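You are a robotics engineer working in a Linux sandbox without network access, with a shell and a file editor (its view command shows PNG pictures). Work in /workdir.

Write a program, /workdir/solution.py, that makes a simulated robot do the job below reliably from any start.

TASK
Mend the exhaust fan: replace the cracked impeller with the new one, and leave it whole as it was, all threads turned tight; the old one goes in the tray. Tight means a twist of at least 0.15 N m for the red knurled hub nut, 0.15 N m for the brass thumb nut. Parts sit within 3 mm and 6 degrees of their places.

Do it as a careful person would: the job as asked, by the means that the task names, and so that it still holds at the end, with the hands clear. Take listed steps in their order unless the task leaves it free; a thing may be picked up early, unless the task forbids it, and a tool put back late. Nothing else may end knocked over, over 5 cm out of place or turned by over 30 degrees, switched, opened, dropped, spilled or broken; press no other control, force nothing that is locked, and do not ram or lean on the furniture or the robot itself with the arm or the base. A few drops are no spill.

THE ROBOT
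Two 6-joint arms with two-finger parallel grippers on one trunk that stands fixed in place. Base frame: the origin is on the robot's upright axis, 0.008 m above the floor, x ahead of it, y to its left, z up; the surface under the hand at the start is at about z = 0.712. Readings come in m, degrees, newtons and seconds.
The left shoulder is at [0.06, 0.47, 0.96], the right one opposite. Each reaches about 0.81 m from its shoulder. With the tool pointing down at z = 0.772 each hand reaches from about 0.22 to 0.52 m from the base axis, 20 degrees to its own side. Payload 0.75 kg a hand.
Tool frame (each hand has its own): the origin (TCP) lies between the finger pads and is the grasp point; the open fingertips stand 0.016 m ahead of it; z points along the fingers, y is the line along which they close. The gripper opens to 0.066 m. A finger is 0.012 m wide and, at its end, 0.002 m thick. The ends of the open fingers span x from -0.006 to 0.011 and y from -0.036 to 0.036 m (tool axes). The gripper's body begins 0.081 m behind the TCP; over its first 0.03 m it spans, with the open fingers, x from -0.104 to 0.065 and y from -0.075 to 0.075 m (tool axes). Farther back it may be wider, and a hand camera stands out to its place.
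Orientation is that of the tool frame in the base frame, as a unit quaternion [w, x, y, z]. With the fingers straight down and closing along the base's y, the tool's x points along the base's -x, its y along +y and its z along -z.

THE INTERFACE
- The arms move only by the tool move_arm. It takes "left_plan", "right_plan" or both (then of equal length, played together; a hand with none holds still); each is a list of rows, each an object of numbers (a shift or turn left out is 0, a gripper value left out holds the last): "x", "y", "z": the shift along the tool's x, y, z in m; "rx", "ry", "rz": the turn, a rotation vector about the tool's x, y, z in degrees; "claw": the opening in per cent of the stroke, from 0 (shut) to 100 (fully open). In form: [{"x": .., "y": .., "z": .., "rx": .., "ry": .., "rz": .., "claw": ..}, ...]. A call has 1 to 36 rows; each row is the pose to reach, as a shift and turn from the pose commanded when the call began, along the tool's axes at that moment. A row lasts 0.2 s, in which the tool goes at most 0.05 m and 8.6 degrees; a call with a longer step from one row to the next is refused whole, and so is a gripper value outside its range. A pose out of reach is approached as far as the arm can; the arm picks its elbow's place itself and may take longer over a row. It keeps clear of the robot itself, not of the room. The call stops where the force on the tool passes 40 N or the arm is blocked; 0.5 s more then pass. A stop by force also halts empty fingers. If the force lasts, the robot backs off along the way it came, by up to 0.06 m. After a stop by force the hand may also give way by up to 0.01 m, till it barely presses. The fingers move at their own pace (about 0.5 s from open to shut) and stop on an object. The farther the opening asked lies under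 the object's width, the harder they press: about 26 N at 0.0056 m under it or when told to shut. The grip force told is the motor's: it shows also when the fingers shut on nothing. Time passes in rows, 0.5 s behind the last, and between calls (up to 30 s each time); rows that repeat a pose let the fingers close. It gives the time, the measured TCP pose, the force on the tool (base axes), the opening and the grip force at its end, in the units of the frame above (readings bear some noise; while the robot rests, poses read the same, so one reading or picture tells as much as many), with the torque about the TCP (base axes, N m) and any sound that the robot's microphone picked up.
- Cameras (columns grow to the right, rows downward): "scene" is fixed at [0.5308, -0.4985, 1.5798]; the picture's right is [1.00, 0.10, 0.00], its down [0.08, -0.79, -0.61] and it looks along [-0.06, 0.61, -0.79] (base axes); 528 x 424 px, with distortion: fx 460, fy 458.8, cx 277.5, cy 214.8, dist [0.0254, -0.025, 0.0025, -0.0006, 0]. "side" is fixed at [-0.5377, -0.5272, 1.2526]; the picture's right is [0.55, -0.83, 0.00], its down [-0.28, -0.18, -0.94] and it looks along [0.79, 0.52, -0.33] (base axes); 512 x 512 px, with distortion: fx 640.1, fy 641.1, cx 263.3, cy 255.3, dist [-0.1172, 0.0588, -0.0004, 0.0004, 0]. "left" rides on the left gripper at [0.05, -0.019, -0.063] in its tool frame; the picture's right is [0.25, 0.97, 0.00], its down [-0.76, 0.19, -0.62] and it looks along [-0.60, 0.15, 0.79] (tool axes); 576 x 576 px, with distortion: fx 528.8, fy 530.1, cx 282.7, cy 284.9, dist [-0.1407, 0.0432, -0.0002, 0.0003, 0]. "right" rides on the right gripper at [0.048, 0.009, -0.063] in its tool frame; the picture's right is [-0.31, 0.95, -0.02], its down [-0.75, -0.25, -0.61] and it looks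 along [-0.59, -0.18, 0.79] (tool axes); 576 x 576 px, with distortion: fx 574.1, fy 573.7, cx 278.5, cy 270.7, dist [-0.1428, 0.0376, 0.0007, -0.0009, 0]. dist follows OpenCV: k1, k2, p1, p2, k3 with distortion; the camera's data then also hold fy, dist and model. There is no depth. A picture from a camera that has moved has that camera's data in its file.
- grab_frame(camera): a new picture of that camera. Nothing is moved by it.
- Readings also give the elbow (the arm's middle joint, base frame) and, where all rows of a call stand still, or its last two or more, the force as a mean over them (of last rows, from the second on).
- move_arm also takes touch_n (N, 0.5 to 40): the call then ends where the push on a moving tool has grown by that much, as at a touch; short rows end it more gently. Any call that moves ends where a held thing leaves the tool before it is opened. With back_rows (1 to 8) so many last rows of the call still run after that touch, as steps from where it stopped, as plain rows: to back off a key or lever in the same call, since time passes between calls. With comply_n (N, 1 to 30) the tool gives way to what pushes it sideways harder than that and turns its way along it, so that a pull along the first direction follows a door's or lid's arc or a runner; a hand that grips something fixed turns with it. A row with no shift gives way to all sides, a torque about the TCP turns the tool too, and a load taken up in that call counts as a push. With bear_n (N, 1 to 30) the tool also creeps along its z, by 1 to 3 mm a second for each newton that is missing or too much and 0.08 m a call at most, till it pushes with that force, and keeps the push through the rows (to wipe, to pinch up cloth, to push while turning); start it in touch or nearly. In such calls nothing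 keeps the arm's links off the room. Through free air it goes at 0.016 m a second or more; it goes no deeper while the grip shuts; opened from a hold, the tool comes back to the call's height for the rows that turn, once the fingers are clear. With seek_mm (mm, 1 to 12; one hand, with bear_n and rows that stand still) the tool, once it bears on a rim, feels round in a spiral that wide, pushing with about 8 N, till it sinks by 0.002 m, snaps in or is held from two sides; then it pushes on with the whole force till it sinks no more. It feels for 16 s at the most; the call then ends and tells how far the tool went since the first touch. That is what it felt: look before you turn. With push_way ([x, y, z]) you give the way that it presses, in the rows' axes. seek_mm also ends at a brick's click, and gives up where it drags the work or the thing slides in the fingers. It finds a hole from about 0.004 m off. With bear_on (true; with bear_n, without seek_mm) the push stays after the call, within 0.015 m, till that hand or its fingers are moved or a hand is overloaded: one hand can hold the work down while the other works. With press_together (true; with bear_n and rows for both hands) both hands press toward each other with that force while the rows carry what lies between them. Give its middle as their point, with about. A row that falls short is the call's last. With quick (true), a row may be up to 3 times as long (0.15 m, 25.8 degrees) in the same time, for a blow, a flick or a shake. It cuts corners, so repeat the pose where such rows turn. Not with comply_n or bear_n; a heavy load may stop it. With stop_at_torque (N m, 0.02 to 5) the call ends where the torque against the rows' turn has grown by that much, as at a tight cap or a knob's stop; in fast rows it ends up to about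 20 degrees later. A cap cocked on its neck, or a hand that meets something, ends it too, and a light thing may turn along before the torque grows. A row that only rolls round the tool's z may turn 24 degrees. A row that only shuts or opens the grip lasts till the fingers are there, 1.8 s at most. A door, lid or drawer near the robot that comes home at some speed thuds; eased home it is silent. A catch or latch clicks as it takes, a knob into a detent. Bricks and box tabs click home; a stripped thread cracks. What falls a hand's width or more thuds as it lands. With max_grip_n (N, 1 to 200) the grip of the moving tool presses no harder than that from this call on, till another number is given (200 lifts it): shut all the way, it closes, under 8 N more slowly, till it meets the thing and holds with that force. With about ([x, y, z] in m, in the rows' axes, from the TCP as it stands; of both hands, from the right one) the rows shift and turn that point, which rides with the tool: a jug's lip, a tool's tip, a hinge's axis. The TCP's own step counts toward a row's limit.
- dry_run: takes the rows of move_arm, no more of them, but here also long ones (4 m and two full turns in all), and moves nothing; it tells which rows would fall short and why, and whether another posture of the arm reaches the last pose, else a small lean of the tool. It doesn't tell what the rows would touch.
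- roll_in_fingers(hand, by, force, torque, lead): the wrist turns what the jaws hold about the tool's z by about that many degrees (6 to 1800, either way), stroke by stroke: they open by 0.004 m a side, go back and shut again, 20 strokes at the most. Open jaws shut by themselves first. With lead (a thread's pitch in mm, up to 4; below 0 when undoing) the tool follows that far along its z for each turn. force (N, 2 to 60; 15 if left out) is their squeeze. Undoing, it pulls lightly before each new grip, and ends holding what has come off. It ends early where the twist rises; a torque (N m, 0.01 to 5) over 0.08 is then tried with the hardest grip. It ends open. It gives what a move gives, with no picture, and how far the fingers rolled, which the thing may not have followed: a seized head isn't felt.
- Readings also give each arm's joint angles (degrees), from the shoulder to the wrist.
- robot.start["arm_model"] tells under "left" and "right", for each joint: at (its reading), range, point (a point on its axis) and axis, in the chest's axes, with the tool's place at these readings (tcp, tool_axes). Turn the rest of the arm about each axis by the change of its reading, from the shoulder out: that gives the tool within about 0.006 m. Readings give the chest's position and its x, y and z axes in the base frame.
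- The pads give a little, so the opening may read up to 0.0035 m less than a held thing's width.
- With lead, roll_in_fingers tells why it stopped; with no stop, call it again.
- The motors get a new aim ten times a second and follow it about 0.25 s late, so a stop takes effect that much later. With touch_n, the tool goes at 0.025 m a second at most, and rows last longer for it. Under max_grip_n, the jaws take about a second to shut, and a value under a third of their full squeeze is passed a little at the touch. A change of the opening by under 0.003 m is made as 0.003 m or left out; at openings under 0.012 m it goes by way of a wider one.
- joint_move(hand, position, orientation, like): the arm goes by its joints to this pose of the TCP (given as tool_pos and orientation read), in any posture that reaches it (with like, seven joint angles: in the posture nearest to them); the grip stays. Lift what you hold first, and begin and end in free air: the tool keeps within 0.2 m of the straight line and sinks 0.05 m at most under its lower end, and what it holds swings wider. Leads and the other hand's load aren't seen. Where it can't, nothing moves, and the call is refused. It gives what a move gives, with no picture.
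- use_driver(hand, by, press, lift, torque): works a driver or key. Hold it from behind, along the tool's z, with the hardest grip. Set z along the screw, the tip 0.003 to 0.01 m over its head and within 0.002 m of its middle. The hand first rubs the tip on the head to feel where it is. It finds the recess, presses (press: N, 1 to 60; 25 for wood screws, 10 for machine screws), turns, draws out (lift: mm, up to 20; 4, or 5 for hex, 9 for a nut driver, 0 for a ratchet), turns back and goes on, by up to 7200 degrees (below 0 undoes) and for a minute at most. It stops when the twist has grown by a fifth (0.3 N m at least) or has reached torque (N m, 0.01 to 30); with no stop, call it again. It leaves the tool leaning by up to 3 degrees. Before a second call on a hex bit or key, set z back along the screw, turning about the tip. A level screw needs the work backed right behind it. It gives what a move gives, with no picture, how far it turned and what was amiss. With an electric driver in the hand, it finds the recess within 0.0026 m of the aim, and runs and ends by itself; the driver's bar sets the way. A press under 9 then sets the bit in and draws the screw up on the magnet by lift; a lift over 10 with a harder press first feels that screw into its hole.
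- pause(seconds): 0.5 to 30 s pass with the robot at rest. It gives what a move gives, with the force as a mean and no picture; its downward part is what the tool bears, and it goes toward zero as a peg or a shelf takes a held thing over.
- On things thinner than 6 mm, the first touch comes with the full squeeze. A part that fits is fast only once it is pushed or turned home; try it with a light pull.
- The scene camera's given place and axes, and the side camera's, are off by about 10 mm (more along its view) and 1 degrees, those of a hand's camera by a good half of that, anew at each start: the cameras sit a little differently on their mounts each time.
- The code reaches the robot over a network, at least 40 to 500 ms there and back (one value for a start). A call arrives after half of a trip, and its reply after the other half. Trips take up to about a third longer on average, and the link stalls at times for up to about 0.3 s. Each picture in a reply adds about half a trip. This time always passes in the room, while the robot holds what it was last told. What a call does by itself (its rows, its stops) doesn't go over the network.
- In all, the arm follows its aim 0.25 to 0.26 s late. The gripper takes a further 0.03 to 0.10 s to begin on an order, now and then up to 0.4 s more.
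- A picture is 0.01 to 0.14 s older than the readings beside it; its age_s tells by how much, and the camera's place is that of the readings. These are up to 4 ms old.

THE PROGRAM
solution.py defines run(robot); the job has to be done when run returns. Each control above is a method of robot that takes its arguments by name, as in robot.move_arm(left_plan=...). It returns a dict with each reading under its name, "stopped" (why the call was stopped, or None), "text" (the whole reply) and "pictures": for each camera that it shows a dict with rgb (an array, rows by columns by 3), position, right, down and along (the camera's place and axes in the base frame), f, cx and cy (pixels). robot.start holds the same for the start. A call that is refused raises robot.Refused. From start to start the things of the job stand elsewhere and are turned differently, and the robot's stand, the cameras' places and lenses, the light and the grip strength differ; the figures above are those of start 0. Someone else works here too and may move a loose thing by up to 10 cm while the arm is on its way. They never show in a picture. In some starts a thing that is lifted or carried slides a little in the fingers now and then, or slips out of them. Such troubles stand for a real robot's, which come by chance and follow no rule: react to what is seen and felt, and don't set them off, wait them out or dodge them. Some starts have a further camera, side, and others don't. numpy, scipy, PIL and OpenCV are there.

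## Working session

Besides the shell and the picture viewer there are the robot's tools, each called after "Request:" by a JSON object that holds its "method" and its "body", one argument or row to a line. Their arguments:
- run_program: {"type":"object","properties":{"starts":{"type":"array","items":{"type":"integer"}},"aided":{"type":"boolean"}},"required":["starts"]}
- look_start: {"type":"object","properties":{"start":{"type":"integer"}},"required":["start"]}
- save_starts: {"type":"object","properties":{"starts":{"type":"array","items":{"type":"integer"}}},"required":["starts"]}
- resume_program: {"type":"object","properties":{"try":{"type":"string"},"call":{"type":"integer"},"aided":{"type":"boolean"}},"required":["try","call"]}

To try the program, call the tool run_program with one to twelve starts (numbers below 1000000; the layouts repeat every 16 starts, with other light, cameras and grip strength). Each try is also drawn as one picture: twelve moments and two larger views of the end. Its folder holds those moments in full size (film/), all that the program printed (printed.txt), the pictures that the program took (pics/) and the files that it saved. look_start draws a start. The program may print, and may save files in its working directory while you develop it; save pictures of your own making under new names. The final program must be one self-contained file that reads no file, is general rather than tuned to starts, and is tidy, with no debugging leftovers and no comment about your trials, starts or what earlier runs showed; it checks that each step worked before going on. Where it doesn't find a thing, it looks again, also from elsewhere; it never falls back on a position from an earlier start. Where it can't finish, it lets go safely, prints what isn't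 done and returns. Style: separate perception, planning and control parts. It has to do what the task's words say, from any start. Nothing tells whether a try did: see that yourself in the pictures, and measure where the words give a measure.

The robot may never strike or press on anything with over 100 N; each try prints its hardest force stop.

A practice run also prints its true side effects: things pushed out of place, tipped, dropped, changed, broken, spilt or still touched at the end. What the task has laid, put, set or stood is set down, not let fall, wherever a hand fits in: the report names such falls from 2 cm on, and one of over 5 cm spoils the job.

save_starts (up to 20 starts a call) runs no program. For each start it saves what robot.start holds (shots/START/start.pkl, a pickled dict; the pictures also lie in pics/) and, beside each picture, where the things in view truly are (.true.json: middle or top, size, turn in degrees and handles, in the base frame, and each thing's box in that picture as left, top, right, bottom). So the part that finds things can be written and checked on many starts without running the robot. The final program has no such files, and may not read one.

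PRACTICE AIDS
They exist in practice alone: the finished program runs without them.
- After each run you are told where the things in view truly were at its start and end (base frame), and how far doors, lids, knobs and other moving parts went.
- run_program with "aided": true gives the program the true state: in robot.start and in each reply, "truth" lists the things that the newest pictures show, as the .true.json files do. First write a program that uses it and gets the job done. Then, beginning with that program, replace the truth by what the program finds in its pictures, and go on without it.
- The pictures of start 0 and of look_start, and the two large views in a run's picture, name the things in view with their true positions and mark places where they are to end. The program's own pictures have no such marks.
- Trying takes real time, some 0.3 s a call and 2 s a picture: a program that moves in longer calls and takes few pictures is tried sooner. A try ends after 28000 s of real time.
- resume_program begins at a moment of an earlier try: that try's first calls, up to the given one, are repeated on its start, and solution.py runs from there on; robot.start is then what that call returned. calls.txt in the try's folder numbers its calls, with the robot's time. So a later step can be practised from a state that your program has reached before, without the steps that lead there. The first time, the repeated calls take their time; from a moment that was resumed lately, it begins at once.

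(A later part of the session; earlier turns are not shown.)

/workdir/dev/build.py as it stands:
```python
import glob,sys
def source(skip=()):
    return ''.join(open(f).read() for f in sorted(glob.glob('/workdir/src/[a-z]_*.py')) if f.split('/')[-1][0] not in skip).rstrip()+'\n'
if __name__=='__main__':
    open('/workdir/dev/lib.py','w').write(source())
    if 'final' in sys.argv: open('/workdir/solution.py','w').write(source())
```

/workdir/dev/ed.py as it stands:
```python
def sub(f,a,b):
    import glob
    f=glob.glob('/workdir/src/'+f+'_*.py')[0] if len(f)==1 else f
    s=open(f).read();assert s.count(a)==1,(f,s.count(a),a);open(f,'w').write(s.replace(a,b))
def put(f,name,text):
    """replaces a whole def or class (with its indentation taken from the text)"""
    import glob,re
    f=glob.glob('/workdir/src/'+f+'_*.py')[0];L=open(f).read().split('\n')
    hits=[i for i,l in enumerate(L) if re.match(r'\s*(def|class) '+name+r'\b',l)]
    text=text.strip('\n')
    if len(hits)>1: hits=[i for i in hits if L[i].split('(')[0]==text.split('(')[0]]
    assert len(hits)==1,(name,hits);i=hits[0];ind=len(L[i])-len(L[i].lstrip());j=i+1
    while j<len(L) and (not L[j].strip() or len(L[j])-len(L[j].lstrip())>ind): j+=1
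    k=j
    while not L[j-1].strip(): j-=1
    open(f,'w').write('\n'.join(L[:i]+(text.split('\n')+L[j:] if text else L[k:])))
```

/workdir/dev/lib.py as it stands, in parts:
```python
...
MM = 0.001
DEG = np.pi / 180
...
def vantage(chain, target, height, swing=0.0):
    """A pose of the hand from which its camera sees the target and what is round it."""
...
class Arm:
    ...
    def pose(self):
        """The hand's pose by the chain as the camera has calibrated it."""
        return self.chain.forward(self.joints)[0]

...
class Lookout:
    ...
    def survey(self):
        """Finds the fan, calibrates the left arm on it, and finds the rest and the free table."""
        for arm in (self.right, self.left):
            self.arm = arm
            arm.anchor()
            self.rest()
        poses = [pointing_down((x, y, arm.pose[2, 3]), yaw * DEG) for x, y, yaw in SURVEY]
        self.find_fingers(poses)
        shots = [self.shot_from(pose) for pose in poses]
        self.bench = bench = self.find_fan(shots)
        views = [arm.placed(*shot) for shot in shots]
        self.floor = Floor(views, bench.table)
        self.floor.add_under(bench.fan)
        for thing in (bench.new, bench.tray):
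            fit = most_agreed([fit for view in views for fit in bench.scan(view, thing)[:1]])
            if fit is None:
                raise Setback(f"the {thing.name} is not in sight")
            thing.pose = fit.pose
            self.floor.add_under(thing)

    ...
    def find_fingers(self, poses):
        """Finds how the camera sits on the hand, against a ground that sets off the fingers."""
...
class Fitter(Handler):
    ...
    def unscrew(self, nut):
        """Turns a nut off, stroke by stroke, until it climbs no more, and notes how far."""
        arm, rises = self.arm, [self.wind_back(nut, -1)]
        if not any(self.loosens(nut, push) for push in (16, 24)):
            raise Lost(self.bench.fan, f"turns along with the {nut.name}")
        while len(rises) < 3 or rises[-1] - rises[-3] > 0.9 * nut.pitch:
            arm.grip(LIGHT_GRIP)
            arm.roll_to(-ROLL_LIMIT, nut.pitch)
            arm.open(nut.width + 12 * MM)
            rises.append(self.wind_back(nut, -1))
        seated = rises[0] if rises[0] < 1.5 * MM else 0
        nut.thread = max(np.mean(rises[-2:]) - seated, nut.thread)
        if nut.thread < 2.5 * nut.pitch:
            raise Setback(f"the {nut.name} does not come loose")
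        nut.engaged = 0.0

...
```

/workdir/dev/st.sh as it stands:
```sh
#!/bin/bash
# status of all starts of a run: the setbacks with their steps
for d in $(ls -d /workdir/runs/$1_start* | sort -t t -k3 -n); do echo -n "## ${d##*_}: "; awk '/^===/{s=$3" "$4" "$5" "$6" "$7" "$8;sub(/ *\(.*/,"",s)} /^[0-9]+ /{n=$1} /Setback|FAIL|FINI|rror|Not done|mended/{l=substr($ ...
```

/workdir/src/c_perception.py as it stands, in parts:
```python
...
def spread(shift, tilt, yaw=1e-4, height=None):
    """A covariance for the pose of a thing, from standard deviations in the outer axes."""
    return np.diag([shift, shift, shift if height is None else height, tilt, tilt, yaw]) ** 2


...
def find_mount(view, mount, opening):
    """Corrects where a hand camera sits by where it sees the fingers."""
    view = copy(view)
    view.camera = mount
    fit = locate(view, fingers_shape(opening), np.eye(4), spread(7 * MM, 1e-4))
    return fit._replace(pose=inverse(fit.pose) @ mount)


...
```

View /workdir/v/a.png

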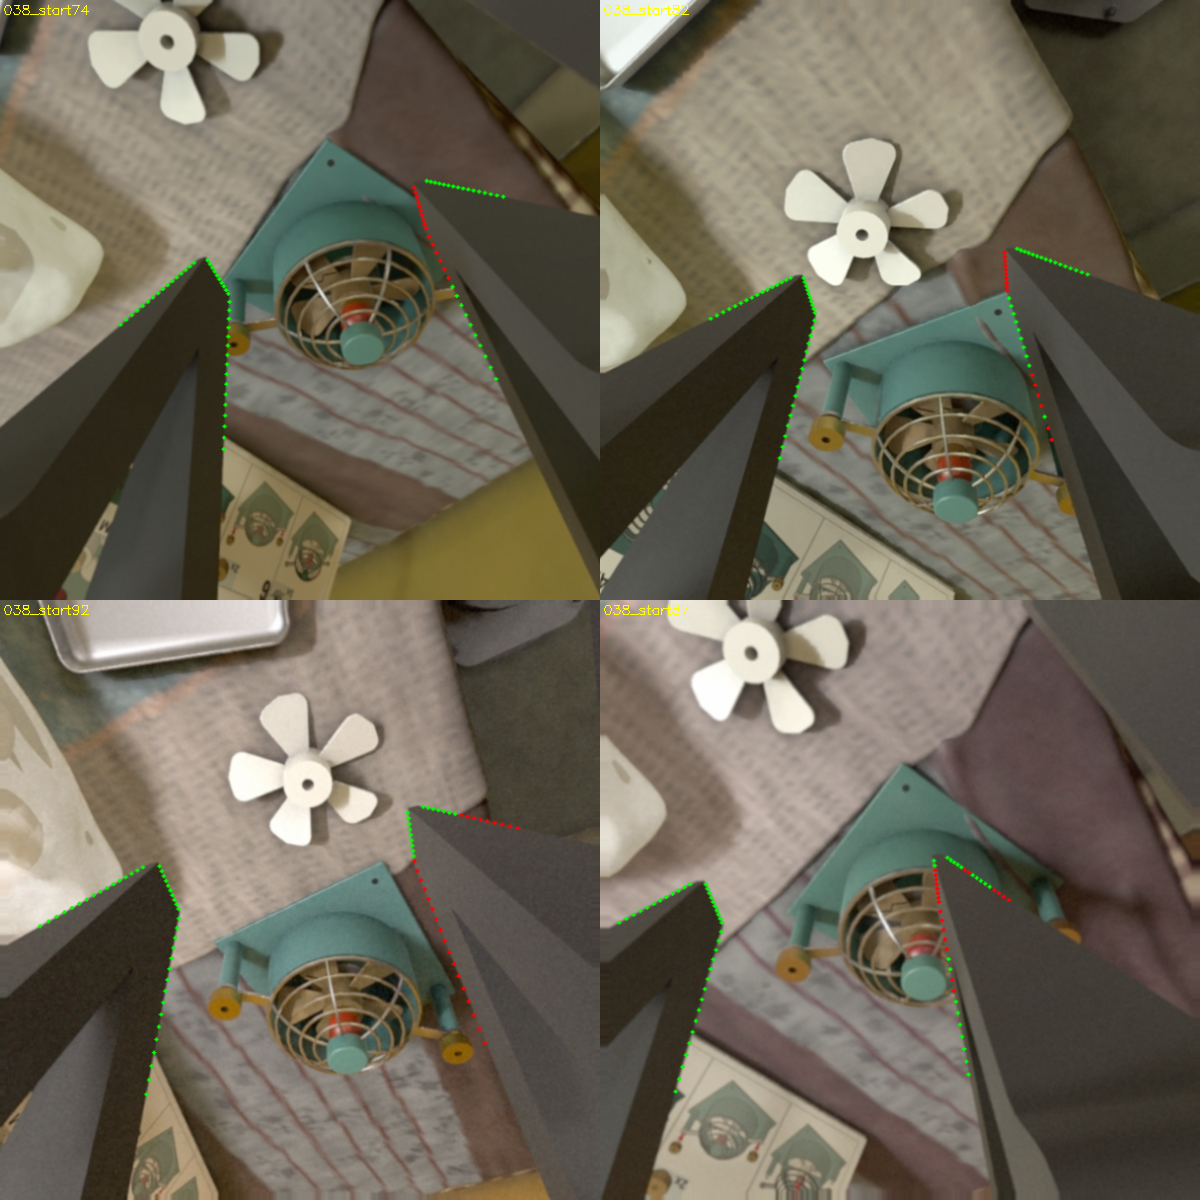

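```bash
cd /workdir && cat src/d_planning.py
```

```text
# ======================================================================================
# Planning
# ======================================================================================

HAND_LENGTH = 0.2
WRIST_REACH = 0.588
TRUNK_FRONT = 0.25
CLUTTER = 0.14
ROLL_LIMIT = 166 * DEG
LEAN_LIMIT = 36 * DEG
FINGER_PLAY = 14 * MM


class Kinematics:
    """One arm's chain of six joints, given at the joint angles `home`."""

    def __init__(self, home, points, axes, tool):
        self.home, self.points, self.axes, self.tool = home, points, axes, tool
        self.shoulder = points[1]

    def corrected(self, offsets, shift):
        """The chain whose joints stand off their readings, and whose foot is shifted."""
        return Kinematics(self.home - offsets, self.points + shift, self.axes,
                          shifted(self.tool, shift))

    def forward(self, joints):
        """The tool's pose and its Jacobian."""
        pose, points, axes = np.eye(4), [], []
        for angle, point, axis in zip(joints - self.home, self.points, self.axes):
            points.append(carry(pose, point))
            axes.append(pose[:3, :3] @ axis)
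            rotation = turn(axis * angle)
            pose = pose @ pose_of(point - rotation @ point, rotation)
        pose = pose @ self.tool
        return pose, np.c_[np.cross(axes, pose[:3, 3] - np.array(points)), axes].T

    def solve(self, pose, joints):
        """The joint angles for a pose, starting from nearby ones."""
        for _ in range(40):
            reached, jacobian = self.forward(joints)
            step = np.linalg.solve(jacobian.T @ jacobian + 1e-6 * np.eye(6),
                                   jacobian.T @ gap(reached, pose))
            joints = joints + step / max(1, abs(step).max() / 0.3)
            if abs(step).max() < 1e-4:
                break
        return joints

    def swung(self, joints, drop):
        """The joint angles after the shoulder alone has lowered the hand by `drop`."""
        return joints - np.eye(6)[1] * drop / self.forward(joints)[1][2, 1]

    def slack(self, joints):
        """Middle and half width of the band in which a joint's aim may lie without moving it."""
        pose = self.forward(joints)[0]
        reach = self.stretch(pose[:3, 3] - 0.6 * HAND_LENGTH * pose[:3, 2])
        middle = np.array([0, 0.1 - 3.2 * reach, -0.2, 0, 0, 0])
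        half = np.array([0.13, 0.55 + reach, 0.33, 0.15, 0.22, 0.2])
        return middle * DEG, half * DEG

    def give(self, pose):
        """How far the hand gives way to each newton from below."""
        return 3.1 * MM * self.stretch(pose[:3, 3]) ** 2

    def bearing(self, position):
        x, y = (position - self.shoulder)[:2]
        return np.arctan2(y, x)

    def stretch(self, position):
        return np.linalg.norm((position - self.shoulder)[:2])

    def spare_reach(self, pose):
        wrist = pose[:3, 3] - HAND_LENGTH * pose[:3, 2]
        return WRIST_REACH - np.linalg.norm(wrist - self.shoulder)

    def wrist_bend(self, pose):
        """How far the hand is bent down from the forearm; at 0 the wrist would flip over."""
        wrist = pose[:3, 3] - HAND_LENGTH * pose[:3, 2]
        length = np.linalg.norm(wrist - self.shoulder)
        forearm = np.arcsin(min(length / 0.6, 1)) + np.arcsin((wrist - self.shoulder)[2] / length)
        return forearm - np.arctan2(pose[:3, 2] @ around(self.bearing(wrist)), -pose[2, 2])

    def within_reach(self, pose):
        """The pose, drawn toward the shoulder as far as the arm's length demands."""
        for _ in range(4):
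            outward = around(self.bearing(pose[:3, 3]))
            pose = shifted(pose, min(self.spare_reach(pose), 0) * outward)
        return pose

    def straight_path(self, joints, goal, stride):
        """Joint angles along a straight line; the hand rolls the way that its range allows."""
        start, limit = self.forward(joints)[0], 1.03 * ROLL_LIMIT
        roll = np.clip(wrap(self.solve(goal, joints)[5]), -limit, limit) - joints[5]
        whole = gap(start, goal @ upright((0, 0, 0), roll))
        angle = np.linalg.norm(whole[3:] - roll * start[:3, 2])
        count = int(np.ceil(max(np.linalg.norm(whole[:3]) / stride, angle / (6.5 * DEG), 1)))
        path = []
        for share in np.arange(1, count + 1) / count:
            pose = nudged(start, share * whole) @ upright((0, 0, 0), -share * roll)
            joints = self.solve(pose, joints)
            path.append(joints)
        return path


def vantage(chain, target, height, swing=0.0):
    """A pose of the hand from which its camera sees the target and what is round it."""
    heading = chain.bearing(target) + swing
    position = target + height * (UP - 0.6 * around(heading))
    position[:2] = np.clip(position[:2], (TRUNK_FRONT, -0.5), (np.inf, 0.5))
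    position = chain.within_reach(pointing_down(position))[:3, 3]
    x, y, _ = target - position + 0.02 * around(heading)
    return pointing_down(position, np.arctan2(y, x))


def grasp(part, pose, heading, lean=0.0):
    """The hand's pose to hold a part, the fingers leaning toward the heading.

    A nut is held on the axis that the hand rolls about, other parts in the middle of the pads.
    """
    pads = np.array([(0.4 if part.pitch else 2) * MM, 0, FINGER_TIP - 5 * MM])
    middle = carry(pose, (part.tips + 5 * MM) * UP) + 4 * MM * abs(np.sin(lean)) * UP
    return pointing_down(middle, heading) @ pose_of(rotation=turn((0, -lean, 0))) @ pose_of(-pads)


def alike(hand, other):
    return distance(hand, other) < 20 * MM and np.linalg.norm(gap(hand, other)[3:]) < 14 * DEG


def slant_of(hold):
    """How far the fingers have to lean for a part that is held this way to stand upright."""
    return np.arctan2(-hold[0, 2], -hold[2, 2])


def gets_to(chain, part, place, slant):
    """Whether the arm is long enough to stand a part that it holds at a slant at a place."""
    lean = min(max(slant, -0.8 * slant), LEAN_LIMIT)
    return chain.spare_reach(grasp(part, place, chain.bearing(place[:3, 3]), lean)) > 10 * MM


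def headings(chain, pose, first, step):
    """The headings, in steps from the first, to which the wrist rolls at a pose, with costs."""
    bearing = chain.bearing(pose[:3, 3])
    rolls = wrap(first - bearing + step * np.arange(round(2 * np.pi / step)))
    return [(bearing + roll, 0.05 * abs(roll)) for roll in rolls if abs(roll) < 155 * DEG]


def grips(chain, room, part, first, limit, place):
    """Yields cost, heading and lean of the ways to take a part with a slant within the limit.

    With a place, only those with which the arm can set the part down there.
    """
    x, y, _ = part.pose[:3, 2]
    steps = (np.arctan2(y, x), np.pi) if on_edge(part.pose) else (first, part.period or 30 * DEG)
    for (heading, cost), lean in product(headings(chain, part.pose, *steps),
                                         ladder(LEAN_LIMIT, 3 * DEG)):
        hand = grasp(part, part.pose, heading, lean)
        slant = slant_of(inverse(hand) @ part.pose)
        if abs(slant) < limit and (place is None or gets_to(chain, part, place, slant)):
            yield cost + abs(slant) + room.cost(chain, hand, part), heading, lean


def landings(chain, room, part, hold, place):
    """Yields the cost and the part's pose for the ways to set a held part down at a place."""
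    slant = slant_of(hold)
    for lean in np.r_[np.clip(slant, -LEAN_LIMIT, LEAN_LIMIT), ladder(LEAN_LIMIT, 6 * DEG)]:
        hand = place[:3, :3] @ (turn((0, lean - slant, 0)) @ hold[:3, :3]).T
        oblong = part.period == np.pi
        steps = (yaw_of(hand), np.pi) if oblong else (chain.bearing(place[:3, 3]), 30 * DEG)
        for heading, cost in headings(chain, place, *steps):
            rotation = turn(UP * (heading - yaw_of(hand))) @ hand @ hold[:3, :3]
            pose = part.shape.laid(place[:3, 3], rotation)
            yield cost + 2 * abs(lean - slant) + room.cost(chain, pose @ inverse(hold), part), pose


def cheapest(options):
    """The feasible ones of options that begin with their cost, cheapest first."""
    return sorted((option for option in options if np.isfinite(option[0])),
                  key=lambda option: option[0])[:60]


def workplace(chain, bench):
    """The fan's pose nearest to its present one where the hand stands upright on each nut."""
    inward = -around(chain.bearing(bench.far_nut.pose[:3, 3]))
    lacking = -chain.spare_reach(grasp(bench.far_nut, bench.far_nut.pose, 0))
    return shifted(bench.fan.pose, inward * (lacking + 16 * MM if lacking > -6 * MM else 0))


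class Floor:
    """A map of the table top: where it is known to be, and where there is room on it."""

    CELL = 4.5 * MM

    def __init__(self, views, height):
        x, y = np.meshgrid(np.arange(0.12, 0.8, self.CELL / 3),
                           np.arange(-0.45, 0.85, self.CELL / 3), indexing="ij")
        points = np.stack([x, y, np.full_like(x, height)], -1)
        self.points = points[::3, ::3]
        bare = np.uint8(bare_table(views, points)[::3, ::3])
        for operation in (cv2.MORPH_OPEN, cv2.MORPH_CLOSE):
            bare = cv2.morphologyEx(bare, operation, self.disc(18 * MM))
        self.table = bare

    def disc(self, radius):
        return disc(radius / self.CELL)

    def cells(self, points):
        return np.int32(np.round((points - self.points[0, 0])[:, 1::-1] / self.CELL))

    def footprint(self, shape, pose, margin):
        mask = np.zeros_like(self.table)
        for hull in shape.hulls:
            cv2.fillConvexPoly(mask, cv2.convexHull(self.cells(carry(pose, hull))), 1)
        return cv2.dilate(mask, self.disc(margin))

    def add_under(self, thing):
        self.table |= self.footprint(thing.shape, thing.pose, 35 * MM)

    def distances(self, position):
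        return np.linalg.norm((self.points - position)[..., :2], axis=-1)

    @cached_property
    def low(self):
        """Where nothing tall and unknown stands; the robot's own side of the table is open."""
        table = cv2.morphologyEx(self.table, cv2.MORPH_CLOSE, self.disc(35 * MM))
        in_front = (table.cumsum(0) == 0) & table.any(0)
        return table | in_front & (self.points[..., 0] < 0.36)

    def roomy(self):
        """Where the hand keeps clear of all that may be tall."""
        return cv2.erode(self.low, self.disc(0.1)) > 0

    def bears(self, pose):
        """Whether a thing in that pose would lie on or near the open table."""
        return self.distances(pose[:3, 3])[self.table > 0].min() < 40 * MM

    def samples(self, near):
        """Places spread over the table, the nearest to a position first."""
        wide = cv2.dilate(self.table, self.disc(30 * MM))[14::28, 14::28] > 0
        return sorted(self.points[14::28, 14::28][wide], key=lambda at: np.linalg.norm(at - near))

    def relief(self, taken, margin, clutter=CLUTTER):
        """The heights to keep above, with a margin round each (shape, pose) taken."""
        heights = np.float32(self.points[..., 2] + clutter * (1 - self.low))
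        hulls = [carry(pose, hull) for shape, pose in taken for hull in shape.hulls]
        for hull in sorted(hulls, key=lambda hull: hull[:, 2].max()):
            cv2.fillConvexPoly(heights, cv2.convexHull(self.cells(hull)), hull[:, 2].max())
        return cv2.dilate(heights, self.disc(margin))

    def headroom(self, relief, points):
        columns, rows = np.clip(self.cells(points), 0, np.array(relief.shape[::-1]) - 1).T
        return (points[:, 2] - relief[rows, columns]).min()

    def spot(self, shape, yaws, taken, costs, margin):
        """Cost and pose of the best place for a shape, clear of each (shape, pose) taken."""
        free = cv2.erode(self.table, self.disc(22 * MM))
        for other, pose in taken:
            free &= 1 - self.footprint(other, pose, 0)
        half, options = round(0.15 / self.CELL), []
        for yaw in yaws:
            own = self.footprint(shape, upright(self.points[half, half], yaw), margin)
            fitting = np.where(cv2.erode(free, own[:2 * half + 1, :2 * half + 1]), costs, np.inf)
            cell = np.unravel_index(fitting.argmin(), fitting.shape)
            options.append((fitting[cell], upright(self.points[cell], yaw)))
        return min(options, key=lambda option: option[0])


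class Room:
    """Judges how well a hand keeps clear of the known things, and of where others may stand."""

    def __init__(self, floor, obstacles):
        self.floor = floor
        self.known = floor.relief(obstacles, floor.CELL, clutter=0)
        self.unknown = floor.relief([], floor.CELL)

    def overlaps(self, hand, opening):
        """How deep the hand dips into either, on its way in along the fingers."""
        backs = np.outer((0, 30 * MM, 60 * MM), UP)
        body, fingers = (carry(hand, np.concatenate([points - back for back in backs]))
                         for points in (hand_points(), np.concatenate(finger_hulls(opening))))
        return -np.array([self.floor.headroom(self.known, np.r_[body, fingers]),
                          self.floor.headroom(self.unknown, body)])

    def cost(self, chain, hand, part):
        if chain.spare_reach(hand) < 4 * MM or chain.wrist_bend(hand) < 11 * DEG:
            return np.inf
        known, unknown = self.overlaps(hand, part.width + FINGER_PLAY).clip(0)
        if known > 10 * MM or unknown > 78 * MM:
            return np.inf
        return (known / 0.008) ** 2 + (unknown / 0.1) ** 3


def spot_for(floor, part, taken, costs, margin):
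    """Cost and pose of the best place for a part; an impeller may be turned any way there."""
    if part.period == np.pi:
        return floor.spot(part.shape, np.arange(-90, 31, 30) * DEG, taken, costs, margin)
    return floor.spot(solid(part.shape.radius, 0, 0), [0], taken, costs, margin)


def plan_parking(floor, chain, bench, fan_pose):
    """A place for each part that is on the fan, as far apart as the room allows; else None."""
    from_shoulder = floor.distances(chain.shoulder)
    from_fan = floor.distances(fan_pose[:3, 3])
    handy = (floor.roomy() & (floor.points[..., 0] > TRUNK_FRONT + 0.04)
             & (from_shoulder < WRIST_REACH - 0.025) & (from_fan > 0.13))
    stretch = np.where(handy, 0.5 * abs(from_shoulder - 0.4), np.inf)
    order = (bench.guard, bench.old, bench.near_nut, bench.far_nut, bench.hub_nut, bench.collar)
    for margin in np.array([34, 28, 22, 16, 10]) * MM:
        taken = [(thing.shape, thing.pose) for thing in bench.standing()]
        taken += [(bench.fan.shape, fan_pose), (solid(0.11, 0, 0), bench.new.pose)]
        places = {}
        for part in (part for part in order if part.on_pin):
            large = bool(part.period)
            costs = stretch + abs(from_fan - (0.32 if large else 0))
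            cost, places[part] = spot_for(floor, part, taken, costs, margin / (2 if large else 1))
            if np.isinf(cost):
                break
            taken.append((part.shape.repeated(6 if part is bench.old else 1), places[part]))
        else:
            return places
    return None


def open_place(floor, bench, part, chains):
    """An open place for a part within easy reach of these arms; the empty tray may serve."""
    reach = np.max([floor.distances(chain.shoulder) for chain in chains], 0)
    costs = ((reach - 0.35) / 0.25) ** 4
    options = []
    if len(chains) > 1 and not bench.in_tray(bench.old.pose) and part is not bench.guard:
        cell = floor.distances(bench.tray.pose[:3, 3]).argmin()
        options.append((costs.flat[cell] + 0.1, bench.tray.pose))
    costs = np.where(floor.points[..., 0] > TRUNK_FRONT, costs + 0.1 * ~floor.roomy(), np.inf)
    for margin in np.array([9, 25, 45, 70, 100]) * MM:
        if part.shape.radius + margin < 0.14:
            cost, place = spot_for(floor, part, bench.obstacles(part), costs, margin)
            options.append((cost - 2 * margin, place))
    return next((place for _, place in cheapest(options)), None)
```

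```bash
cd /workdir && cat src/e_control.py && sed -n 318,378p src/f_job.py
```

```text
# ======================================================================================
# Control
# ======================================================================================

STROKE = 66 * MM
FAST, SLOW, CREEP = 30 * MM, 8 * MM, 2.5 * MM


class Setback(Exception):
    """A step did not work out; it may be tried again."""


class Arm:
    """One arm with its hand and camera. It makes up for the sag and friction of the joints."""

    ROWS = 36
    JOINTS = [0, 1, 3, 4, 5, 6]

    def __init__(self, robot, side):
        self.robot, self.side, self.reply = robot, side, robot.start
        angles, points, axes = (np.array(robot.start["arm_model"][side][name])[self.JOINTS]
                                for name in ("at", "point", "axis"))
        self.senses = np.r_[np.ones(5), -np.sign(axes[5] @ self.reading[:3, 2])]
        self.nominal = Kinematics(self.senses * angles * DEG,
                                  points + robot.start["chest position"],
                                  self.senses[:, None] * unit(axes), self.reading)
        self.chain = self.nominal
        self.joints = self.chain.home
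        self.aim = self.reading
        self.sag, self.drag = np.zeros(6), np.zeros(6)
        self.load, self.hold = None, None
        self.mount = inverse(self.reading) @ View(robot.start["pictures"][side]).camera

    # ---- readings

    def read(self, name):
        return np.array(self.reply[f"{self.side}_{name}"])

    @property
    def reading(self):
        quaternion = np.roll(self.read("orientation"), -1)
        return pose_of(self.read("tool_pos"), Rotation.from_quat(quaternion).as_matrix())

    @property
    def pose(self):
        """The hand's pose by the chain as the camera has calibrated it."""
        return self.chain.forward(self.joints)[0]

    @property
    def opening(self):
        return float(self.read("gripper_width"))

    @property
    def twist(self):
        """The torque against a clockwise roll, the joint's own friction included."""
        return -self.read("wrist_torque") @ self.reading[:3, 2]

    @property
    def holding(self):
        return abs(self.opening - self.load.width + 1.5 * MM) < 5 * MM

    @property
    def runs_true(self):
        """Whether the load's axis is about the one that the hand rolls round."""
        return abs(self.hold[0, 3]) < 3.5 * MM and -self.hold[2, 2] > np.cos(6 * DEG)

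    def hand_for(self, pose):
        """Where the hand has to be for its load to have this pose."""
        return pose @ inverse(self.hold)

    def photograph(self):
        view = View(self.robot.grab_frame(camera=self.side)["pictures"][self.side])
        view.camera = self.pose @ self.mount
        return view

    def placed(self, view, joints, opening):
        """A view as taken at these joint angles, without the fingers."""
        pose = self.chain.forward(joints)[0]
        view.camera = pose @ self.mount
        return view.without(finger_hulls(opening), pose)

    def look(self):
        return self.placed(self.photograph(), self.joints, self.opening)

    # ---- moves

    def call(self, control, **arguments):
        try:
            self.reply = control(**arguments)
        except self.robot.Refused as refusal:
            self.aim = self.aim_for(self.joints)
            raise Setback(f"a move was refused: {refusal}") from None
        angles = self.senses * self.read("joint angles")[self.JOINTS] * DEG
        self.joints = self.nominal.solve(self.reading, angles)

    def send(self, rows, **options):
        self.call(self.robot.move_arm, **{f"{self.side}_plan": rows}, **options)
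        if self.reply["stopped"]:
            self.aim = self.reading
            raise Setback(self.reply["stopped"])

    def row(self, aim):
        step = inverse(self.aim) @ aim
        numbers = np.r_[step[:3, 3], turn_vector(step) / DEG]
        return dict(zip(("x", "y", "z", "rx", "ry", "rz"), numbers.tolist()))

    def play(self, aims, claw=None):
        """Commands a series of poses, one for each row."""
        while aims:
            rows = [self.row(aim) for aim in takewhile(
                lambda aim: np.linalg.norm(gap(self.aim, aim)[3:]) < 120 * DEG, aims[:self.ROWS])]
            if claw is not None:
                rows[0]["claw"] = claw
            self.aim, aims = aims[len(rows) - 1], aims[len(rows):]
            self.send(rows)
            if "out of reach" in self.reply["text"]:
                self.anchor()
                raise Setback("the hand does not get there")

    def reaches(self, goal):
        """Asks the robot whether the hand gets to a pose, with a little room toward the trunk."""
        path = self.chain.straight_path(self.joints, shifted(goal, (-4 * MM, 0, 0)), FAST)
        rows = [self.row(self.aim_for(joints)) for joints in path[::-5][::-1]]
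        try:
            return "in reach" in self.robot.dry_run(**{f"{self.side}_plan": rows})["text"]
        except self.robot.Refused:
            return False

    def aim_for(self, joints, directions=0.0):
        """The pose to command so that joints which move in these directions get there."""
        middle, half = self.chain.slack(joints)
        return self.nominal.forward(joints + middle + self.sag + directions * (half + self.drag))[0]

    def anchor(self):
        """In free air: commands an absolute pose, so that the aim is known exactly."""
        self.aim = self.aim_for(self.joints)
        quaternion = np.roll(Rotation.from_matrix(self.aim[:3, :3]).as_quat(), 1)
        self.call(self.robot.joint_move, hand=self.side, position=self.aim[:3, 3].tolist(),
                  orientation=quaternion.tolist())

    def move(self, *goals, stride=FAST, opening=None, free=True):
        """Goes along straight lines. Moves through free air teach how much the joints sag."""
        path = [self.joints]
        for goal in goals:
            path += self.chain.straight_path(path[-1], goal, stride)
        self.follow(path, opening, free)

    def trim(self, step):
        """Shifts and turns the hand a little by the wrist alone, which is finer than the arm."""
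        level = [0, 1, 5]
        change = np.linalg.solve(self.chain.forward(self.joints)[1][level, 3:], step[level])
        self.follow([self.joints, self.joints + np.r_[0, 0, 0, change]])

    def follow(self, path, opening=None, free=True):
        path.insert(-1, 0.3 * path[-2] + 0.7 * path[-1])
        directions, aims = np.zeros(6), []
        for before, after in zip(path, path[1:]):
            directions = np.clip(directions + (after - before) / (0.12 * DEG), -1, 1)
            if not aims:
                aims.append(self.aim_for(before, directions))
            aims.append(self.aim_for(after, directions))
        aims = self.subdivided(aims) + [aims[-1]] * 2 + [self.aim_for(path[-1])]
        self.play(aims, None if opening is None else 100 * opening / STROKE)
        if free:
            self.learn(path[-1], directions)

    def learn(self, wanted, directions):
        shortfall = np.clip(wanted - self.joints, -1.5 * DEG, 1.5 * DEG)
        self.sag += 0.3 * shortfall
        self.drag += 0.12 * shortfall * directions

    def travel(self, goal, level, opening=None):
        """Goes up, across at no less than the given height, and down."""
        up, across = (self.chain.within_reach(shifted(pose, max(level - pose[2, 3], 0) * UP))
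                      for pose in (self.pose, goal))
        self.move(up, up, across, across, self.chain.within_reach(goal), opening=opening)

    def subdivided(self, aims):
        """The poses, with more in between where a row would be too long."""
        result = []
        for before, after in zip([self.aim] + aims, aims):
            step = gap(before, after)
            length, angle = np.linalg.norm(step.reshape(2, 3), axis=1)
            count = int(max(length / 0.047, angle / (8 * DEG))) + 1
            result += [nudged(before, step * (k + 1) / count) for k in range(count)]
        return result

    def settle(self, goal, tolerance=0.8 * MM):
        """Corrects until the readings show the goal; heights count half."""
        for _ in range(4):
            miss = gap(self.pose, goal)
            if abs(miss[2]) > 1.6 * tolerance or np.linalg.norm(miss[:2]) > 2.5 * MM:
                self.move(goal, stride=SLOW)
            elif np.linalg.norm(miss[:2]) > tolerance:
                self.trim(miss)

    def press(self, depth):
        """Aims that far below the hand with the shoulder alone; a depth of 0 eases off."""
        path = [self.chain.swung(self.joints, drop)
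                for drop in np.linspace(0, depth, 2 + int(abs(depth) / CREEP))]
        directions = np.sign(path[-1] - self.joints)
        self.play(self.subdivided([self.aim_for(joints, directions) for joints in path]))

    def touch_down(self, goal, depth, span):
        """Comes down on a pose by the shoulder alone, whose lag then cannot push the hand aside.

        Points as far as `span` beside the hand have to land well too.
        """
        chain = self.chain
        above = chain.forward(chain.swung(chain.solve(goal, self.joints), -4.5 * MM))[0]
        self.move(above, stride=SLOW)
        self.settle(above, 1.8 * MM)
        for tolerance in np.linspace(0.35, 0.85, 7) * MM:
            miss = gap(chain.forward(chain.swung(self.joints, (self.pose - goal)[2, 3]))[0], goal)
            if np.linalg.norm(miss[:2]) + span * abs(miss[5]) < tolerance:
                break
            self.trim(miss)
        self.press((self.pose - goal)[2, 3] + depth)

    def grip(self, force):
        self.send([{"claw": 0}], max_grip_n=force)

    def open(self, opening):
        self.send([{"claw": 100 * min(opening / STROKE, 1)}])

    def roll(self, angle, pitch=0.0):
        """Rolls clockwise about the fingers' axis, following a thread of that pitch."""
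        count, advance = int(abs(angle) / (23.5 * DEG)) + 1, pitch * angle / (2 * np.pi)
        self.aim = self.aim @ upright(advance * UP, angle)
        self.send([{"rz": share * angle / DEG, "z": share * advance}
                   for share in np.arange(1, count + 1) / count])

    def roll_to(self, angle, pitch=0.0):
        """Rolls to an angle that is counted clockwise from the middle of the joint's range."""
        self.roll(angle + self.joints[5], pitch)


            raise Setback(f"there is no way to set the {part.name} down")
        self.bring(shifted(arm.hand_for(pose), 12 * MM * UP))
        with suppress(Askew):
            self.look_past_load()
        self.lower(arm.hand_for(pose))
        self.let_go()
        arm.move(arm.pose @ pose_of(-35 * MM * UP), stride=SLOW)
        if tilt_of(pose) < 5 * DEG:
            self.see(part, 3 * MM)
        elif not self.confirms(part, place[:3, 3]):
            raise Lost(part)

    def place_for(self, part, *arms):
        place = open_place(self.floor, self.bench, part, {arm.chain for arm in arms})
        if place is None:
            raise Setback(f"there is no room for the {part.name}")
        return place

    def carry_over(self, part, grip, place):
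        """Moves a part to a place on the table or in the tray."""
        if self.bench.in_tray(place):
            arm = self.arm
            self.find(self.bench.tray)
            self.use(arm)
            place = shifted(self.bench.tray.pose, TRAY_FLOOR * MM * UP)
        self.pick_up(part, *grip)
        self.set_down(place)

    def make_ready(self, part, arm, limit, goal=None):
        """Rights a part or passes it on until the arm can take it within a limit of slant."""
        for _ in range(6):
            if grip := self.choose_grip(part, arm, limit, goal):
                return grip
            for helper in sorted(self.arms, key=lambda helper: helper is not arm):
                place = self.place_for(part, helper, arm)
                if grip := self.choose_grip(part, helper, np.inf, place):
                    self.carry_over(part, grip, place)
                    break
        raise Lost(part, "cannot be taken as it lies")


# ======================================================================================
# The job: working on the fan
# ======================================================================================

LIGHT_PRESS, FIRM_PRESS = 2 * MM, 4.5 * MM
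TIGHT = 0.15


class Fitter(Handler):
    """Takes parts off the fan and puts them on, with the left hand."""

    def heading_at_pin(self, part):
        return self.heading_for(self.arm, part, self.bench.above_seat(part, 0))

    def slide_fan(self, goal, tolerance):
        """Slides the whole fan over the table by the guard's knob."""
        self.use(self.left)
        arm, fan, guard = self.arm, self.bench.fan, self.bench.guard
        for _ in range(3):
            if distance(fan.pose, goal) < tolerance and abs(gap(fan.pose, goal)[5]) < 20 * DEG:
```

```bash
cd /workdir && python - <<'E'
import sys;sys.path.insert(0,'dev')
from ed import *
sub('c','np.eye(4), spread(7 * MM, 1e-4))','np.eye(4), spread(7 * MM, 0.5 * DEG, 0.5 * DEG))')
sub('f','''        self.find_fingers(poses)
        mount = arm.mount
''','''        self.find_fingers([vantage(arm.chain, thing.pose[:3, 3], 0.3)
                           for thing in (self.bench.tray, self.bench.new)] + poses)
        mount = arm.mount
''')
sub('f','for push in (16, 24))','for push in (19, 26))')
E
python dev/build.py; cat dev/wrapper.py dev/s.sh; cat dev/hook.py; ls /tmp/patch.py
```

```text
import sys; sys.path.insert(0,'/workdir/dev')
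from hook import go
def run(robot): go(robot)
#!/bin/bash
/workdir/dev/st.sh $1 | sed -E 's/ over table.*beside\././; s/INJECTED/INJ/g; s/stopped in row [0-9]* \((left|right) hand\): //g; s/; the commanded pose is no[a-z ]*//g' | tr -d '\n' | sed 's/## /\n/g; s/ *\[[0-9]* slide the fan back\] @[0-9]* FINISHED/ OK/g'; echo
import sys,traceback
from tools import *
import lib
KEY={'near thumb nut':'thumb','far thumb nut':'thumb','guard':'guard','hub nut':'hub','collar':'collar','cracked impeller':'cracked','new impeller':'new imp','fan':'green ex','tray':'tray'}
def install(spy,J):
    def P(*a): print(spy.n,*a)
    def wrap_(cls,name,before=None,after=None):
        f=getattr(cls,name)
        def g(*a,**k):
            c=before(*a,**k) if before else None;r=f(*a,**k)
            if after: after(c,r,*a,**k)
            return r
        setattr(cls,name,g)
    def state(j):
        b=j.bench
        return b and dict(scale=b.scale,table=b.table,things={t.name:(t.pose,t.on_pin,getattr(t,'rise',0),getattr(t,'seat',0)) for t in b.parts+[b.fan,b.tray]},load=j.arm.load and j.arm.load.name,hold=j.arm.hold)
    wrap_(Arm,'photograph',None,lambda c,r,a:keep(spy,a,'',state=state(J[0])))
    last=[None]
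    wrap_(lib,'locate',None,lambda c,r,v,sh,e,*a,**k:last.__setitem__(0,(r,e)))
    def fitinfo():
        r,e=last[0];return '%s %.2f/%d'%(g6(gap(e,r.pose)),r.share,r.count)
    def logged(name,f):
        old=getattr(Job,name)
        def g(j,*a,**k):
            try: return old(j,*a,**k)
            finally:
                try:
                    t=f(j,*a,**k)
                    if t: P(t)
                except Exception as e: P('log error',repr(e))
        setattr(Job,name,g)
    def tell(t,pose=None):
        pose=t.pose if pose is None else pose
        for x in spy.truth: x.setdefault('centre',x.get('top'))
        if pose is None or not spy.true(KEY[t.name]): return ''
        x=min(spy.true(KEY[t.name]),key=lambda x:np.linalg.norm(x['centre']-pose[:3,3]));return 'T%s y%d t%d'%([round(v*1000) for v in x['centre'][:2]+x['foot_top_z'][:1]],x['yaw'],x['tilt'])
    logged('see',lambda j,t,d,*a,**k:'   see %s %s %s'%(t.name,fitinfo(),tell(t))+(' rise %.2f'%((t.pose-j.bench.above_seat(t,0))[2,3]*1000) if t.on_pin else ''))
    logged('look_past_load',lambda j:j.arm.load and '   held %s w%.1f F%s %s'%(fitinfo(),j.arm.opening*1000,j.arm.read('force'),tell(j.arm.load)))
    wrap_(Job,'offset_from_seat',None,lambda c,r,j,*d:P('   offset',mm(r),'travel',mm(j.arm.load.travel)))
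    logged('find_fingers',lambda j,p:'mount %s %s'%(mm(j.arm.mount[:3,3]),fitinfo()))
    wrap_(lib,'calibrate',None,lambda c,r,ch,m,s,*a,**k:P('cal',len(s),'%.2f/%d'%s[-1].fit[2:],'size %.3f'%(r.size*.96),mm(r.landmark[:3,3]),((ch.home-r.chain.home)/DEG).round(1),'misfit %.1f'%r.misfit.std(),[round(t['size'][0]/.17,3) for t in spy.true('green ex') if 'size' in t]))
    wrap_(Bench,'scan',None,lambda c,r,b,v,t,*a:r and P('   scan',t.name,*['%s t%d %.2f/%d'%((f.pose[:3,3]*1000).round().astype(int),tilt_of(f.pose)/DEG,*f[2:]) for f in r[:1]],tell(t,r[0].pose)))
    wrap_(Arm,'settle',lambda *a,**k:spy.n,lambda c,r,a,g,*x,**k:spy.n>c and P('   settle',spy.n-c,g6(gap(g,a.pose))))
    wrap_(Arm,'move',None,lambda c,r,a,*g,**k:(k.get('free')==False or np.linalg.norm(gap(g[-1],a.pose)[:3])>.006) and P('   moved',g6(gap(g[-1],a.pose)),'F',a.read('force')))
    j0=[0]
    wrap_(Arm,'move',lambda a,*g,**k:j0.__setitem__(0,a.joints))
    wrap_(Arm,'learn',lambda a,w,d:pickle.dump(dict(n=spy.n,side=a.side,before=j0[0],wanted=w,after=a.joints,d=d,sag=a.sag.copy(),drag=a.drag.copy(),slack=a.chain.slack(w),pose=a.pose,load=a.load and a.load.name),open('moves.pkl','ab')))
    wrap_(Arm,'press',None,lambda c,r,a,d:d and P('   press',a.read('force')))
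    wrap_(Arm,'roll',None,lambda c,r,a,an,*g,**k:abs(an)<11*DEG and print('%.2f'%a.twist,end=' '))
    for n in('approach','take','runs_down','tightens','thread_on','set_down','sits_home','find','pick_up','let_go','lower','unscrew','withdraw','pull_off'):
        wrap_(Job,n,(lambda n:lambda j,*a,**k:P(n,j.arm.side[0],*[getattr(x,'name',None) or (round(x/DEG) if np.ndim(x)==0 and n!='spin' else mm(x[:3,3]) if np.ndim(x)==2 else x) for x in a]))(n))
    wrap_(Job,'choose_grip',None,lambda c,r,j,p,a,l,pl:P('   grip',p.name,a.side[0],r and (np.array(r)/DEG).round()))
    wrap_(Job,'finds_on_pin',None,lambda c,r,j,p:r and P('   on pin',p.name,fitinfo(),mm(p.rise)))
    wrap_(Arm,'reaches',None,lambda c,r,a,g:r or P('   no reach',mm(g[:3,3]),round(yaw_of(g)/DEG)))
    wrap_(Job,'draws_in',lambda j,n:j.arm.pose[2,3],lambda c,r,j,n:P('   drew',mm(c-j.arm.pose[2,3]),r))
    vs=[]
    wrap_(Floor,'__init__',lambda f,views,h:vs.__setitem__(slice(None),views))
    wrap_(lib,'plan_parking',None,lambda c,r,f,ch,b,w:cv2.imwrite('floor.png',floor_picture(f,vs[::-1],b,r,w)))
def go(robot,until=None,extra=None):
    sys.stdout=open('out.txt','w',buffering=1)
    try:
        first=0;spy=Spy(robot)
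        if robot.start.get('clock',1)>0:
            f=sorted(glob.glob('/workdir/runs/*/state_*_%.1f.pkl'%robot.start['clock']))[-1];print('resumed',f)
            job,first,spy.n=pickle.load(open(f,'rb'));job.left.robot=job.right.robot=spy
            fresh=Bench(job.bench.scale)
            for a,b in zip(job.bench.parts+[job.bench.fan,job.bench.tray],fresh.parts+[fresh.fan,fresh.tray]):
                for k,v in vars(b).items():
                    if k not in('pose','on_pin','rise','seat','engaged','thread') or not hasattr(a,k): setattr(a,k,v)
            for k,v in vars(fresh).items(): vars(job.bench).setdefault(k,v)
        else: job=Job(spy)
        install(spy,[job])
        if os.path.exists('/tmp/patch.py'): exec(open('/tmp/patch.py').read())
        if extra and extra(job,spy): return
        for k,(name,step) in enumerate(job.steps()):
            if k<first: continue
            if k>first:
                c=spy.pause(seconds=.5)['clock'];pickle.dump((job,k,spy.n),open('state_%d_%.1f.pkl'%(spy.n,c),'wb'))
            print('=== STEP',spy.n,name,'(%.0fs)'%(time.time()-spy.t0))
            if until and until in name: return
            if not job.attempt(step): print('FAILED',name);break
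        else: print('FINISHED')
        job.finish()
    except Exception: traceback.print_exc(file=sys.stdout)ls: cannot access '/tmp/patch.py': No such file or directory
```

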